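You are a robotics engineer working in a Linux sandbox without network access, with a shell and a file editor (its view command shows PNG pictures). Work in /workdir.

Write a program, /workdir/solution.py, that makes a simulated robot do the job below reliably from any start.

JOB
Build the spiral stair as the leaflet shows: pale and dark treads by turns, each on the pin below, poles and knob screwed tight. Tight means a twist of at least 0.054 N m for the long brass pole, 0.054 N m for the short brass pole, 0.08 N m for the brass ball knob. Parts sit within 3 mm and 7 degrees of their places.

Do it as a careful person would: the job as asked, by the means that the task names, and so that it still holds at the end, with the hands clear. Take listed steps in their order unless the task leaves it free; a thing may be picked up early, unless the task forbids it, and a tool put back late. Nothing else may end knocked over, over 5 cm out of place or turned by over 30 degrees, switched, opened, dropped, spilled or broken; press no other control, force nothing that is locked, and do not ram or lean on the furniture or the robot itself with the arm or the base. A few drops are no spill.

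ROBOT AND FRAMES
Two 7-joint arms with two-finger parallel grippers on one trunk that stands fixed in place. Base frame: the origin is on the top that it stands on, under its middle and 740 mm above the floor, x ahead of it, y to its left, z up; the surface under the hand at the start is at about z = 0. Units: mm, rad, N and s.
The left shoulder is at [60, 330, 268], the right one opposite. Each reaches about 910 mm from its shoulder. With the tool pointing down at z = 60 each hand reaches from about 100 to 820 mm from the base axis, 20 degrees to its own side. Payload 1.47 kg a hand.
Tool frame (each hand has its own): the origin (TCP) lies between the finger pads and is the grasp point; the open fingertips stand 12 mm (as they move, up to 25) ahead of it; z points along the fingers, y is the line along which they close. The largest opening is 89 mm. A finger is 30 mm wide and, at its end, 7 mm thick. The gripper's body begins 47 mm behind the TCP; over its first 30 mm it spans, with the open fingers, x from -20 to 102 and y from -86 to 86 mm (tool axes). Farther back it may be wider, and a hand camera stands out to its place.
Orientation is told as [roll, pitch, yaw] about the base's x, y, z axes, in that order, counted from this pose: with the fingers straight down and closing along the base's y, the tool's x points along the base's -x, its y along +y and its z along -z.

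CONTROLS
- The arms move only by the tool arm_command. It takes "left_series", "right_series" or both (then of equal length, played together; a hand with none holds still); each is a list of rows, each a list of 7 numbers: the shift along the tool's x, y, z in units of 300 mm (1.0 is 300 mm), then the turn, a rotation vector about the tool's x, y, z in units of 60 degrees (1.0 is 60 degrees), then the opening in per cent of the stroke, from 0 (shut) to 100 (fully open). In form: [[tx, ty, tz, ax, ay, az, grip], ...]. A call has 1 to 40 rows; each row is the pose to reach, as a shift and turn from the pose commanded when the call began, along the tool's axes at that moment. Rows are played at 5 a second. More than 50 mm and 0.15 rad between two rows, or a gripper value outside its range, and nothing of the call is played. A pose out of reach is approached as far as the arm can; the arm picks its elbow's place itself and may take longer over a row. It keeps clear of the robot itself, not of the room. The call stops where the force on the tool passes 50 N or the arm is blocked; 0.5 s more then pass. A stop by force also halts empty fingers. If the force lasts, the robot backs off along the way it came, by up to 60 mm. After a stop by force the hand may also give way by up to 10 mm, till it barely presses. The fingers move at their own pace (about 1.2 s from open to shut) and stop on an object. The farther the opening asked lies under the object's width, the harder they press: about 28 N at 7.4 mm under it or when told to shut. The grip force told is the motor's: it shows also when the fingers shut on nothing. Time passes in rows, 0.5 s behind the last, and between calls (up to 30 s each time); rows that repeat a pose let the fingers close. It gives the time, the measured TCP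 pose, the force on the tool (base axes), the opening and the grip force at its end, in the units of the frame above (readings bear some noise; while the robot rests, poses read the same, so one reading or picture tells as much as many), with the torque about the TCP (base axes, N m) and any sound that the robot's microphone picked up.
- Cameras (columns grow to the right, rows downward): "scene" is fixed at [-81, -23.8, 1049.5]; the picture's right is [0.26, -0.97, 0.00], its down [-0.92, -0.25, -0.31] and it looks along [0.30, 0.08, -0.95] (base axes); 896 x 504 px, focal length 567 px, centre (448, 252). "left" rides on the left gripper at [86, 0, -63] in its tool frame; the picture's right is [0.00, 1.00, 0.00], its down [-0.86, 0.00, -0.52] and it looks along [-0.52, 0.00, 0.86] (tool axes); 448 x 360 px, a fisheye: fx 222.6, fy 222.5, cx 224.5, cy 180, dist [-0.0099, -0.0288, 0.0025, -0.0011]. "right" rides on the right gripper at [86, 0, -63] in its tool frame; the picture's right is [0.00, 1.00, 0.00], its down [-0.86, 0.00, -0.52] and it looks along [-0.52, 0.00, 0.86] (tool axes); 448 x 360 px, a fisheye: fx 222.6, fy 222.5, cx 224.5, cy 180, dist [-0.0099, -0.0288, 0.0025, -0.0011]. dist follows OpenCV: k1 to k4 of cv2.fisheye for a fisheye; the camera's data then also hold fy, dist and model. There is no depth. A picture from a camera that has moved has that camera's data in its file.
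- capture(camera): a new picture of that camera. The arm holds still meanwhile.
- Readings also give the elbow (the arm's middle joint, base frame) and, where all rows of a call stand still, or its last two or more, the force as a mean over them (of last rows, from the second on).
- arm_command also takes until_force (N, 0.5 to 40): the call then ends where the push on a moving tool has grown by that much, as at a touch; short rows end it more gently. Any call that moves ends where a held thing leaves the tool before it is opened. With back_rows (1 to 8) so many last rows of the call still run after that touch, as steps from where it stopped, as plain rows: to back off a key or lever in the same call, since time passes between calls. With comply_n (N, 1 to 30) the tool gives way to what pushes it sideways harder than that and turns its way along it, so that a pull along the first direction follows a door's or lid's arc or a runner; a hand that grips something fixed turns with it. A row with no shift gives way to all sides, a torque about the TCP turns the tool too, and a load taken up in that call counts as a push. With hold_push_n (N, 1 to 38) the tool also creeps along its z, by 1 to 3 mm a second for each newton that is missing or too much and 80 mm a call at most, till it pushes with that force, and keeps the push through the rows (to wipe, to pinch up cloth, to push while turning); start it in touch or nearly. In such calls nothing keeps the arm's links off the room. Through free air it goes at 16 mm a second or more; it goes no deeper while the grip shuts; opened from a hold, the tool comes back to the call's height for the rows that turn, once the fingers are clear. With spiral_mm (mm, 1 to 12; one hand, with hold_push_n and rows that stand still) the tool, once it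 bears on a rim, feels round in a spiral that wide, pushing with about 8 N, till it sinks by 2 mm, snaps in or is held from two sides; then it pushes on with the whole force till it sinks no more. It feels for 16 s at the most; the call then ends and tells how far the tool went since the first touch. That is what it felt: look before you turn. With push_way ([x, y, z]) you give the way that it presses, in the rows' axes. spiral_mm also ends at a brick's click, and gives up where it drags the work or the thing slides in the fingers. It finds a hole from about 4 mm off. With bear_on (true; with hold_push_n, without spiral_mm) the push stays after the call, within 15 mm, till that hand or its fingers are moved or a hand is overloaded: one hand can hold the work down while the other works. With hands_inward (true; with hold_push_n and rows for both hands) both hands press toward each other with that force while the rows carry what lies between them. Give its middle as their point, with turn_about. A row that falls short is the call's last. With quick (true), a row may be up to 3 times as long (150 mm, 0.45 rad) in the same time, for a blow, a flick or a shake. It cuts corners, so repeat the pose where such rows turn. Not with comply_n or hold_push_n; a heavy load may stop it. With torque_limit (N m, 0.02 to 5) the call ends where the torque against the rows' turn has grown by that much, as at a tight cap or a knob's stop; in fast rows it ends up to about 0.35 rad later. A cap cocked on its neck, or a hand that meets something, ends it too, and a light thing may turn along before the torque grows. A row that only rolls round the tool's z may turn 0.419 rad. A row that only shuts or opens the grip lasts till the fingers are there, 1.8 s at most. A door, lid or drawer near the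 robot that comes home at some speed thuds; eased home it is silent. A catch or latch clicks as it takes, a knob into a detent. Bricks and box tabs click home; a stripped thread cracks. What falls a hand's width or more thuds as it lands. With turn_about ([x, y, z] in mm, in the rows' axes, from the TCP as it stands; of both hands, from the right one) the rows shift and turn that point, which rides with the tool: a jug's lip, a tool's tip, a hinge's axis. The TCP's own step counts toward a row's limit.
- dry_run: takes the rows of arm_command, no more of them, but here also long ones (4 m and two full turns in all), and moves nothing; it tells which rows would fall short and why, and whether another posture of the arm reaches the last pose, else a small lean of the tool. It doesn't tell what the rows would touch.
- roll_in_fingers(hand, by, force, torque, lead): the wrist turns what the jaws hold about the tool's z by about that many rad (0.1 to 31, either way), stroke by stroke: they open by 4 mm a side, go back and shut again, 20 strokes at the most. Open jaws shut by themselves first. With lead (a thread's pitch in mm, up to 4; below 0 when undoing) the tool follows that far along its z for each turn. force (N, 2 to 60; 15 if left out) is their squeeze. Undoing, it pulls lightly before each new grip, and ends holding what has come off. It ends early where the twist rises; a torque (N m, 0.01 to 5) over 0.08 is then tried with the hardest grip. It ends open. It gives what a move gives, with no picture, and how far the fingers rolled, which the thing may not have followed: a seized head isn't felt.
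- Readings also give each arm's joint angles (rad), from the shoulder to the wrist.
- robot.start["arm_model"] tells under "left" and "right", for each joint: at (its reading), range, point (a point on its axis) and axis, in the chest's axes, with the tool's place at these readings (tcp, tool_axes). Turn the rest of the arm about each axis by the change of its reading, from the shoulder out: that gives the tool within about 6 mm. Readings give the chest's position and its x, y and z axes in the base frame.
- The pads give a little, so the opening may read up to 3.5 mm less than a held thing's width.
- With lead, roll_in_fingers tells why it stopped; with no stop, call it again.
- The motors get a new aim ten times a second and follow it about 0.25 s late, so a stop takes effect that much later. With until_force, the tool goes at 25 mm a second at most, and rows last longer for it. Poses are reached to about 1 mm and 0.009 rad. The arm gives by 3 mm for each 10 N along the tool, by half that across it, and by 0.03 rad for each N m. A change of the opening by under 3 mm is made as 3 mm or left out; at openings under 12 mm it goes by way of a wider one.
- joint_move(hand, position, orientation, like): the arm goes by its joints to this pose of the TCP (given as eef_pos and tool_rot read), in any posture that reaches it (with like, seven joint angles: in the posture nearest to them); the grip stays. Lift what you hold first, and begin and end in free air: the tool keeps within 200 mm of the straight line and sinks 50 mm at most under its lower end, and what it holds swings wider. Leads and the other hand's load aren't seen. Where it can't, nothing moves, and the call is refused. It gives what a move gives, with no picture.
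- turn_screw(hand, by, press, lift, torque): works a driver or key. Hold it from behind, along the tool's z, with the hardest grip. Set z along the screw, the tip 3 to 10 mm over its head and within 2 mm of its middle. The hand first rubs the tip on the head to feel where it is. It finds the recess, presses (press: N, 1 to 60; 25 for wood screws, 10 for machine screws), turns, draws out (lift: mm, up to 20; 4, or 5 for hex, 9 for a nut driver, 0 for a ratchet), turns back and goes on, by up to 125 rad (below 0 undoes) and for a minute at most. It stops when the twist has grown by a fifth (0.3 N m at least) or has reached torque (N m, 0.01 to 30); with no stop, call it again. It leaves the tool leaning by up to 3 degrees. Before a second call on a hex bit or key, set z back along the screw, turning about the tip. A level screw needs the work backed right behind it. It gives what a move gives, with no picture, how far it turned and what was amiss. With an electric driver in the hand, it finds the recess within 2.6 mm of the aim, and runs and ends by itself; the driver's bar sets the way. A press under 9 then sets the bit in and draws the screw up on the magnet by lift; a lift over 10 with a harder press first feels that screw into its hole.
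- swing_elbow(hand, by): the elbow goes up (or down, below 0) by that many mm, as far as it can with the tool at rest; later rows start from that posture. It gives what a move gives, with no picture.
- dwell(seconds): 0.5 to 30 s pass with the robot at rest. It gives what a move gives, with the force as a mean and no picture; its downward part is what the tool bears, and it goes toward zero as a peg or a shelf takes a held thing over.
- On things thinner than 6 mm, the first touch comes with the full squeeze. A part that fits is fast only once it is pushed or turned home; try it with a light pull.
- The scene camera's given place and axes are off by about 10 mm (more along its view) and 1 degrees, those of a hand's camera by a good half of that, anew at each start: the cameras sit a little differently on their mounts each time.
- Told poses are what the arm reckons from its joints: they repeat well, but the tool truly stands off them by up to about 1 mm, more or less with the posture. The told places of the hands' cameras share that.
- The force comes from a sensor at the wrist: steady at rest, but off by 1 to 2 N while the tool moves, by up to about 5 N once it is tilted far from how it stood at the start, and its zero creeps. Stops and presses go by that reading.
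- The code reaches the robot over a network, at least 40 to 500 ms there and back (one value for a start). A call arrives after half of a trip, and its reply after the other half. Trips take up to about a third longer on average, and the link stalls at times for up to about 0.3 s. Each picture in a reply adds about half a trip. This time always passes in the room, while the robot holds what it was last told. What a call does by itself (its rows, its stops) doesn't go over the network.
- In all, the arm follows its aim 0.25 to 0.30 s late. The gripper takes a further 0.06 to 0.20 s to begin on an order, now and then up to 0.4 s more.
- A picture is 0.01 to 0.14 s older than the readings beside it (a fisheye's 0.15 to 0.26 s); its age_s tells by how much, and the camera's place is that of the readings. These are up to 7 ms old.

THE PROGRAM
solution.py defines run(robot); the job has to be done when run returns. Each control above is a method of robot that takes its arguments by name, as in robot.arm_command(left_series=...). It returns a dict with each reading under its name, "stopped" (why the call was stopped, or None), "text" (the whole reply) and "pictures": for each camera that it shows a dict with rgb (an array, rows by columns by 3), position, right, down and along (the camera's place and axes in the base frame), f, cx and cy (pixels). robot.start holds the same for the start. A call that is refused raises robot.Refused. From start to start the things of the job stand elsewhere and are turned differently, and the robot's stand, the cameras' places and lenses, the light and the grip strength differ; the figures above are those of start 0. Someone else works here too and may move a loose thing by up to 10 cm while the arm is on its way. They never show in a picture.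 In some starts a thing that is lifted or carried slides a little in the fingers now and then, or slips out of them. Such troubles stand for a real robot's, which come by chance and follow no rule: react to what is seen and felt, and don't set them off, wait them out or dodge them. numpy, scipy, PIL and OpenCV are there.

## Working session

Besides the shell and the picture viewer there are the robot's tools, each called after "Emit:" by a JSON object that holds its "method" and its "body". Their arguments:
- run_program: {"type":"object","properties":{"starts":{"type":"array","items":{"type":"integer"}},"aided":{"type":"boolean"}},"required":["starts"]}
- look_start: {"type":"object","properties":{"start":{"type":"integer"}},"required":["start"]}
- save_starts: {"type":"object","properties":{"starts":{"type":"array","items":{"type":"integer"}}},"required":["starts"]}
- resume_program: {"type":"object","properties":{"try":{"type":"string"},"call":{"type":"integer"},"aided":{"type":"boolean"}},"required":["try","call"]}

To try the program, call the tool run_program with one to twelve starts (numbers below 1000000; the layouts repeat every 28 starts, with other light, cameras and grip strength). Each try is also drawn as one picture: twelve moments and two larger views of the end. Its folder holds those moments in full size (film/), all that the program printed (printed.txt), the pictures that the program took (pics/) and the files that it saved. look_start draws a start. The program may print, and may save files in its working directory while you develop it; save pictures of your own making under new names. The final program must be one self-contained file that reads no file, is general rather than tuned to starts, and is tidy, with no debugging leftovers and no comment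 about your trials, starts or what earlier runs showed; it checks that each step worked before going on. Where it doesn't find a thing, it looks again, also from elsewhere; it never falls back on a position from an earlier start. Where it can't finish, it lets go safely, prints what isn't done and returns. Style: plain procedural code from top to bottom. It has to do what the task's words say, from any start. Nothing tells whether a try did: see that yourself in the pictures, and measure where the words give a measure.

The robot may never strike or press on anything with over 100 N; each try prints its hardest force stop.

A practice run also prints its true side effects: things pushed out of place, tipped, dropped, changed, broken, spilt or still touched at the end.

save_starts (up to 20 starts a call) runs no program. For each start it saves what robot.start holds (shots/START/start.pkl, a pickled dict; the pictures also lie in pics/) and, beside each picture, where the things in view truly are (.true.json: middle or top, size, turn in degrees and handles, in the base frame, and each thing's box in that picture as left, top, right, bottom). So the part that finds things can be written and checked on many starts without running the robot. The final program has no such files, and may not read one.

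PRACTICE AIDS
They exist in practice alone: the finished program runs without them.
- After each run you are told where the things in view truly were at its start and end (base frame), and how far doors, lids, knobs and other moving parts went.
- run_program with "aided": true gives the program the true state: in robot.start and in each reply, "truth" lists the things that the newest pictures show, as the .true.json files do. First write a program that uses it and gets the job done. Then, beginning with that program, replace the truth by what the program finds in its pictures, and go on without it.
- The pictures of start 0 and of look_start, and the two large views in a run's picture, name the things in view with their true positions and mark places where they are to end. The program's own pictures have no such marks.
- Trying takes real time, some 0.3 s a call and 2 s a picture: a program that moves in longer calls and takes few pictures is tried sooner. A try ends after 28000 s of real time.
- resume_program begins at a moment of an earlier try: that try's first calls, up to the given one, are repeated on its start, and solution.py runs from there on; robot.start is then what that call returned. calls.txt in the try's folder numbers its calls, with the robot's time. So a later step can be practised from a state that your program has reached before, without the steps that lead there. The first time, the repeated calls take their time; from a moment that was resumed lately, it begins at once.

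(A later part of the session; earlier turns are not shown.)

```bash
            raise Trouble("something is in the fingers' way")
        rise(job, arm, 1.5)
    set_grip(job, arm, 0)
    arm.held, arm.in_hand, arm.holding = part, chain(invert(arm.pose), part.pose), grip
    check_hold(arm)
    if on_pole(job, part.pose) and feel(job, arm, shifted(arm.aim, (lift - 10) * UP), 15):
        raise Trouble("it does not come off the pole")
    rise(job, arm, 10 if on_pole(job, part.pose) else lift)
    check_hold(arm)


def see_load(arm, view):
    """Measure how the held part sits in the fingers, where it may have slid. Returns whether it was made out."""
    check_hold(arm)
    kind, pinch = arm.held.kind, np.array([0, 0, 18])
    freedom = (3, 3, 3, 0.1, 0.1, 0.1) if kind in WEDGE else (1, 1, 1, 0.01, 0.01, 0.01)
    changes = [(slide * UP, np.eye(3)) for slide in (0, 3, 6, 9, -4)]
    changes += [(pinch - R @ pinch, R) for R in (turn([0, pitch, 0]) for pitch in (0.04, -0.04, 0.1, -0.1, 0.2, -0.2, 0.35, -0.35))]
    guesses = [chain(view.tool, chain(change, arm.in_hand)) for change in changes]
    seen, other = best_fit([view], kind, guesses[:1], freedom), best_fit([view], kind, guesses[1:], freedom)
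    seen = other if other.quality > seen.quality + 0.04 else seen
    if seen.quality > 0.35:
        arm.in_hand = chain(invert(view.tool), seen.pose)
    return seen.quality > 0.35


def let_go(job, arm, by):
    release(arm)
    set_grip(job, arm, OPENING)
    if arm.holding.back:
        move(job, arm, drawn_back(arm.aim, arm.holding), 3)
    rise(job, arm, by)


def put_down(job, arm, pose):
    travel(job, arm, shifted(chain(pose, invert(arm.in_hand)), HOVER * UP))
    see_load(arm, look(job, arm))
    tool = chain(pose, invert(arm.in_hand))
    move(job, arm, shifted(tool, (HOVER - 5) * UP))
    if not feel(job, arm, shifted(tool, 6 * UP), 6):
        feel(job, arm, shifted(tool, -6 * UP), 4, 1.0)
    if height_over(arm, tool) > 8:
        raise Trouble("something lies where it was to be put down")
    let_go(job, arm, HOVER)


def put_aside(job, arm):
    """Put the held part down wherever there is room for it."""
    part = arm.held
    grip = Record(**{**vars(arm.holding), "pose": invert(arm.in_hand)})
    hold = Record(arm=arm, grip=grip, over=shifted(arm.aim, 20 * UP), clouds=clouds_for(job, arm, part))
    way = first_that_fits(job, part, [hold], resting_places(job, part))
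    put_down(job, arm, way.goal if way else part.pose)


# ---------------------------------------------------------------- building

PROBES = [(0, 0)] + [polar(size, a) for size, count in ((1.1, 6), (2.2, 12)) for a in np.arange(count) * 360 / count]
SIDEWAYS_STIFFNESS = 2.5   # N per mm
TIGHT = {"long pole": 0.085, "short pole": 0.085, "knob": 0.12}   # N m, half as much again as is asked


def line_up(job, arm, step, seat):
    """Hold the part beside the stair's top, and measure both in one picture. Returns the tool's pose with the
    part seated."""
    travel(job, arm, beside_stair(job, step.kind, seat, chain(seat, invert(arm.in_hand))))
    view = look(job, arm)
    if not see_load(arm, view):
        raise Trouble("it cannot be made out in the fingers")
    load = chain(view.tool, arm.in_hand)
    blockers = [(step.kind, load)]
    pose = fit([view], stair(job), job.built[0].pose, LEVEL, blockers=blockers)
    if quality([view], stair(job), pose, blockers) < 0.3:
        raise Trouble("the stair is no longer where it was")
    set_stair(job, pose)
    top = [part for part in job.built if part.kind not in WEDGE][-1]
    blockers += outlines(part for part in job.built if part is not top)
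    axis = fit([view], alone(top.kind.replace("plinth", "boss")), top.pose, (2, 2, 0.01, 1e-4, 1e-4, 1e-4), (3, 2, 1.5), blockers)
    R = seats(job, step)[0][1] if step.kind in WEDGE else upright(load[1][:, 2]) @ load[1]
    return chain((np.array([*axis[0][:2], seat[0][2]]), R), invert(arm.in_hand))


def enter(job, arm, tool, rim):
    """Lower the part past a rim that lies this high over its seat, trying round about if it catches there.
    Returns the tool's pose with the part seated."""
    depth, level = 2.1 if arm.held.kind == "knob" else 4.2, rim   # the knob's thread begins sooner
    if feel(job, arm, shifted(tool, (rim + 3) * UP), 6, 2.5):
        raise Trouble("it does not go over the stud")
    for probe in PROBES:
        aim = shifted(tool, [*probe, 0])
        move(job, arm, shifted(aim, (level + 3) * UP), 10)
        unloaded = arm.force
        feel(job, arm, shifted(aim, (rim - 6.5) * UP), 6, 1.0)
        check_hold(arm)
        if height_over(arm, aim) < level - depth:
            return shifted(aim, (arm.force - unloaded) * [1, 1, 0] / SIDEWAYS_STIFFNESS)
        level = np.clip(height_over(arm, aim), level, rim + 1.5)
        rise(job, arm, 3)
    raise Trouble("it does not go on")


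def thread_on(job, arm, tool):
    """Slide a step down the pole and on to the pin below."""
    tool = enter(job, arm, tool, tip_height(job) - STUD - chain(tool, arm.in_hand)[0][2])
    hub = chain(tool, arm.in_hand)[0]
    if feel(job, arm, shifted(tool, 8 * UP), 9) and height_over(arm, tool) > 10:
        raise Trouble("it sticks on the pole")
    for aside in (0, 2, -2, 4, -4):
        aim = chain((hub, spin(aside * DEG)), shifted(tool, -hub))
        move(job, arm, shifted(aim, 8 * UP), 5)
        feel(job, arm, shifted(aim, -3 * UP), 6, 1.0)
        check_hold(arm)
        if height_over(arm, tool) < 1.6:
            return
    raise Trouble("it does not go down on its pin")


def roll(job, arm, **how):
    reply = take_readings(job, job.robot.roll_in_fingers(hand=arm.name, force=20, **how))
    arm.aim, arm.grip = arm.pose, arm.width / 0.89
    return abs(reply["fingers rolled"]), reply["stopped"] or ""


def screw_on(job, arm, tool):
    """Set a pole or the knob on the stud below, run it down and tighten it."""
    enter(job, arm, tool, STUD)
    total, stopped = 0.0, ""
    while not stopped and total < 70:
        rolled, stopped = roll(job, arm, by=31, torque=TIGHT[arm.held.kind], lead=1.0)
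        total += max(rolled, 1)
    if "torque asked" not in stopped or total < 10:
        roll(job, arm, by=-min(total + 6, 31), lead=-1.0)
        set_grip(job, arm, 0)
        raise Trouble("the thread does not take")


def lift_clear(job, arm):
    """Raise a hand, over the pole's tip if it is at the stair."""
    at_stair = job.built and norm(arm.aim[0][:2] - job.built[0].pose[0][:2]) < 60
    feel(job, arm, shifted(arm.aim, max(tip_height(job) + 60 - arm.aim[0][2] if at_stair else 0, 25) * UP), 15, 5)


def mount(job, arm, step, seat):
    for last in (False, True):
        try:
            tool = line_up(job, arm, step, seat)
            clear = height_over(arm, tool)
            move(job, arm, shifted(tool, clear * UP))
            (thread_on if step.kind in WEDGE else screw_on)(job, arm, tool)
            break
        except Trouble as trouble:
            if last or arm.held is None:
                raise
            print(f"{step.name}: {trouble}; lining it up again")
            lift_clear(job, arm)
    part = arm.held
    let_go(job, arm, clear + (15 if step.kind in WEDGE else 45))
    place = chain(step.place, (np.zeros(3), DROOP if step.kind in WEDGE else np.eye(3)))
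    done = Record(kind=step.kind, place=place, pose=chain(job.built[0].pose, place))
    if step.kind in WEDGE:
        check_seated(job, done, look(job, arm))
    job.loose = [other for other in job.loose if other is not part]
    job.built.append(done)


def check_seated(job, part, view):
    seen = best_fit([view], part.kind, [part.pose], (2, 2, 2, 0.05, 0.05, 0.1), outlines(job.built))
    if seen.quality < 0.3 or not at_pose(seen.pose, part.pose, 6, 6 * DEG):
        raise Trouble("it does not sit as it should")


def back_off(job):
    """After a mishap: lift the hands clear and put down what they still hold."""
    for arm in job.arms.values():
        if not arm.parked:
            if arm.held is None and arm.grip < OPENING:
                set_grip(job, arm, OPENING)
            lift_clear(job, arm)
        if arm.held:
            check_hold(arm)
            put_aside(job, arm)


def try_step(job, step):
    """One try at a step. Returns whether the part is on; if not, job.last is the part that was handled."""
    job.last = None
    job.last, moves = choose(job, step)
    for way in moves:
        try:
            pick_up(job, way.arm, job.last, way.grip)
        except Trouble:
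            job.failed.append((way.arm, chain(job.last.pose, way.grip.pose)))
            raise
        if way.on_stair:
            mount(job, way.arm, step, way.goal)
        else:
            put_down(job, way.arm, way.goal)
    return moves[-1].on_stair


def do_step(job, step):
    for tries in range(10):
        try:
            if tries:
                back_off(job)
                survey(job, job.last)
            if try_step(job, step):
                return
        except (Trouble, job.robot.Refused) as trouble:
            print(f"{step.name}: {trouble}")
    raise Trouble(f"too many tries at the {step.name} went wrong")


def clear_hands(job):
    for arm in sorted(job.arms.values(), key=lambda arm: arm.parked):
        try:
            if arm.held:
                feel(job, arm, shifted(arm.aim, -arm.aim[0][2] * UP), 5)
                let_go(job, arm, HOVER)
            park(job, arm)
        except (Trouble, job.robot.Refused) as trouble:
            print(f"the {arm.name} hand is not clear: {trouble}")


def leaflet():
    """The steps in their order, each with its place in the plinth's axes."""
    def entry(name, kind, height, angle=0.0, pale=False):
        return Record(name=name, kind=kind, pale=pale, place=((BOSS_TOP + height) * UP, spin(angle)))

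    treads = [entry(f"tread {k + 1}", "tread", k * RISE, FIRST_PIN + k * 30 * DEG, k % 2 == 0) for k in range(11)]
    return ([entry("long pole", "long pole", 0)] + treads[:7] + [entry("short pole", "short pole", POLE_BODY["long pole"])] + treads[7:]
            + [entry("landing", "landing", 11 * RISE, FIRST_PIN + 330 * DEG), entry("knob", "knob", sum(POLE_BODY.values()))])


def new_job(robot):
    job = Record(robot=robot, arms={name: make_arm(robot.start, name) for name in HANDS}, bench=bench_round(320, 0),
                 built=[], loose=[], fixtures=[], failed=[], last=None, steps=leaflet())
    take_readings(job, robot.start)
    for arm in job.arms.values():
        arm.aim = arm.pose
    return job


def run(robot):
    job = new_job(robot)
    try:
        if not take_stock(job, find_bench(job)):
            survey(job)
        while job.steps:
            do_step(job, job.steps[0])
            print(job.steps.pop(0).name, "is on")
    except (Trouble, robot.Refused) as trouble:
        print(f"Stopping: {trouble}. Not done: {', '.join(step.name for step in job.steps)}.")
    clear_hands(job)
E
python - <<'E'
s=open('/workdir/t_debug.py').read()
s=s.replace("before=_cp.deepcopy(a[1].in_hand) if name=='see_load'","before=_cp.deepcopy(a[0].in_hand) if name=='see_load'")
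s=s.replace("""lambda r,b,job,arm,view: f"q{_Q[-1]:.2f} d""","""lambda r,b,arm,view: f"q{_Q[-2]:.2f}/{_Q[-1]:.2f} d""")
s=s.replace("lambda r,t,job,v: f","lambda r,t,job,v,sp=(): f").replace("""(f"/{p.brightness:.1f}" if p.kind=='tread' else '')""","""(('P' if p.pale else 'D') if p.kind=='tread' else '')+(f"/l{lean(p.pose[1])/DEG:.0f}" if lean(p.pose[1])>.4 else '')""")
s=s.replace("r=_bf(*a,**k); _Q.append(r.quality); return r","r=_bf(*a,**k); _Q.append(r.quality); _T['fit']=r; return r")
s=s.replace("l{lean(m.grip.pose[1])/DEG:.0f}","l{180-lean(m.grip.pose[1])/DEG:.0f}").replace("('' if m is r[1][-1] else","('' if m.on_stair else")
s=s.replace("_ds=do_step","""_wrap('check_seated',lambda r,t,job,part,view: f"q{_Q[-1]:.2f} d{_r(_T['fit'].pose[0]-part.pose[0])} r{_r(turn_between(part.pose[1],_T['fit'].pose[1])@part.pose[1]/DEG)}")
_wrap('find_fallen',lambda r,t,v,kind,spot,known: f"{kind} at {_r(spot,0)}: "+(f"{_ps(r.pose)} q{r.quality:.2f}" if r else 'none'))
_wrap('left_on_pole',lambda r,t,job,v,kind: f"{bool(r)} {_ps(_T['fit'].pose)} q{_Q[-1]:.2f}")
_ds=do_step""")
s=s.replace("""if not l.startswith(('left_','right_','chest'))])""","""if not l.startswith(('left_','right_','chest','left j','right j'))],rep.get('left_eef_pos'),rep.get('right_eef_pos'))""")
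s=s.replace("steps=leaflet()[-st['nsteps']:],failed=[])","steps=leaflet()[-st['nsteps']:],failed=[],last=None)")
s=s.replace("print(' '*3000); print(","print('\\n'*3000); print(")
open('/workdir/t_debug.py','w').write(s)
s=open('/workdir/mockjob.py').read()
s=s.replace("def ts(job,v):","def ts(job,v,sp=()):").replace("S.survey=lambda job:","S.survey=lambda *a:").replace("if a[-1]=='is on'","if a[-1]=='is on' or str(a[0]).endswith(': x')").replace("else lean(g.pose[1])/DEG","else 180-lean(g.pose[1])/DEG")
s=s.replace("Record(kind=k,pose=(p,R),pale='pale' in n)","Record(kind=k,pose=(p,R),pale='pale' in n,seen=True)")
open('/workdir/mockjob.py','w').write(s)
E
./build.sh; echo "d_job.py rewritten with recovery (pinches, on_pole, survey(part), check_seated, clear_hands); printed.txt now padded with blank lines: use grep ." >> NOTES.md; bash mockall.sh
```

```text
0 11s 483 l0 r-15 l30 l-15 l0 l0 r-80>r45 l0 l0 r120>l15 r0 r0>r30 l-160>r45 r15 l58>l0
1 9s 466 l0 r-45 l0 l-30 l45 l0 rB-115>r45 r-30 l0 r0>r45 l15 l15 r120>r0 r-15 l58>l0
2 7s 411 l0 r-45 l0 l0 l0 l0 l0 l0 l0 r0>r30 r15 l15 r0 r45 l58>l0
3 21s 474 l0 r-45 r-15 r0 l0 l0 r0>r0 l0 l0 l15 r15 l0>l0 r140>r15 r15 l81>l53>l0(13s)
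4 11s 456 l0 r0 l0 l0 l-45 r0 r-180>r45 r15 l0 l15 r0 r20>r0 rB165>r15 r-30 l53>l0
5 25s 342 l0 r0 r0 l-45 l0 r0 r0>r0(5s) r45 l0 l20>l0(5s) r30 !tread 10: no hand has room to take it !Stopping: too many tries at the tread 10 went wrong. Not don
6 10s 472 l0 r-15 r0 l0 l45 l0 r0 l-45 l0 l0>l15 l-160>l30 l20>l15 r60>r45 r45 l58>l0
7 17s 469 l0 l-30 l15 r-15 l15 l15 r80>l0 l0 l0 r0>l-45 l0 l-100>l0 r0 r-45 l96>l53>l0(8s)
8 16s 488 l0 r-45 l0 l0 l-80>r-45 r45 r-160>r15 l0 l0 l0 l30 r0>r0 r0>r15 r-45 l111>l53>l0(7s)
9 17s 509 l0 r-45 r160>r0 l0 r100>r-30 l-15 r0>r30 r0 l0 l0>l0 r15 l30 r15 r45 l111>l53>l0(6s)
10 16s 475 l0 r-15 r15 l15 l-45 r0 r0>r15 r0 l0 l0>l0 l0 l45 r160>r45 r0 l81>l58>l0(7s)
11 17s 544 l0 r-30 l15 r0 r-30 l40>l0 r0>l-45 r0>l-45 l0 r160>l-45 rB145>r0 l30 l-160>r15 r20>r15 l58>l0
12 11s 504 l0 r0 l0 l-15 r40>r30 l0 r0>r30 r15 l0 l15 r0>l0 l30 r-180>r0 r0>r0 l53>l0
13 21s 544 l0 r-30 l45 l0 l30 l-15 l100>l-15 r15 l0 lB-115>r15 l0>l0 r160>r45 l160>r15 r-45 l96>l53>l0(6s)
14 10s 486 l0 r0 l0 l0 r-180>r45 l0 l0>l0 l15 l0 l15 r15 r0>l0 r140>r15 r15 l53>l0
15 10s 462 l0 r-15 r45 r0 r-15 l0 r0>l-30 l0 l0 lB-35>r-45 l-160>r15 l45 rB-95>r45 r0 l0
16 18s 508 l0 r-45 l0 l-15 r-180>r45 l0 r0>r0 l0 l0 l0>r30 l30 l30 r-20>r0 r15 l51>l53>l0(6s)
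17 11s 477 l0 r-45 l0 l0 r60>r30 l0 r0>r30 r30 l0 l0>r30 r15 l30 r40>r45 r0>r0 l0
18 18s 534 l0 r-15 r15 l15 r-30 l0 r0>l-30 r0 l0 lB-35>r-45 l120>l0 l45 r100>l-30 r0 l81>l58>l0(6s)
19 11s 484 l0 r-15 r0 r0 l45 l15 r0>r30 r0 l0 lB-35>r-45 l120>l0 l45 rB-115>r45 r-45 l58>l0
20 9s 461 l0 r-15 l-15 r-15 l45 l15 l0 l0 l0 r-45 r0 l0>l30 l-160>r30 r0>r15 l58>l0
21 14s 467 l0 r-45 r15 l0 l0>l0 l0 r0>r45 r15 l0 l15 r0 l30 r100>r45 r15 l96>l53>l0(5s)
22 7s 431 l0 l30 l0 l-15 r-30 l0 r0 l0 l0 l0 r15 l0 rB85>r15 r0 l58>l0
23 21s 467 l0 r30 l-15 l0 l30 l0 rB65>r15 r-30 l0 r0>r0 r15 l15 r45 r0>r0 l81>l53>l0(12s)
24 15s 492 l0 r-15 r30 l0 l0 l0 r0>l-45 r45 l0 l30 r0>l-45 r60>l-45 rB65>r30 r-15 l56>l53>l0(6s)
25 11s 460 l0 r-45 l45 l0 l-45 r15 r-180>r45 r0 l0 r0>r45 r15 l15 r140>r30 r15 l0
26 9s 460 l0 r-15 l15 l15 r-30 l0 l0 r0 l0 l0 r45 r-180>r45 r0>l-15 r0 l53>l0
27 22s 538 l0 r-45 r0 r-15 l-100>r-30 r0 l0>r-30 r0 l0 l0 l20>l15 r80>r45 l-160>r15 r20>r30 l68>l58>l0(9s)
```

```bash
cd /workdir; ls; wc -l src/*; cat build.sh
```

```text
build.sh
cal1.py
cal2.py
cal3.py
dev.py
drops.py
exp_head.py
final.py
kin.py
mock.py
mockall.sh
mockjob.py
mont.py
pics
runs
shapes.py
shots
solution.py
src
src_025
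start0
t_debug.py
t_jm.py
t_survey.py
t_x.py
truthall.py
vis.py
  188 src/a_shapes.py
   77 src/b2_fallen.py
  451 src/b_vision.py
  291 src/c_motion.py
  684 src/d_job.py
 1691 total
#!/bin/bash
cd /workdir; (for f in a_shapes b_vision b2_fallen c_motion d_job; do cat src/$f.py; echo; echo; done) | python -c "
import sys,re; print(re.sub(r'\n{4,}','\n\n\n',sys.stdin.read()).rstrip())" > final.py
if [ "$1" = final ]; then cp final.py solution.py; else cat final.py t_debug.py $1 > solution.py; fi; python -m pyflakes solution.py 2>/dev/null; python -c "import ast;ast.parse(open('solution.py').read())"
```

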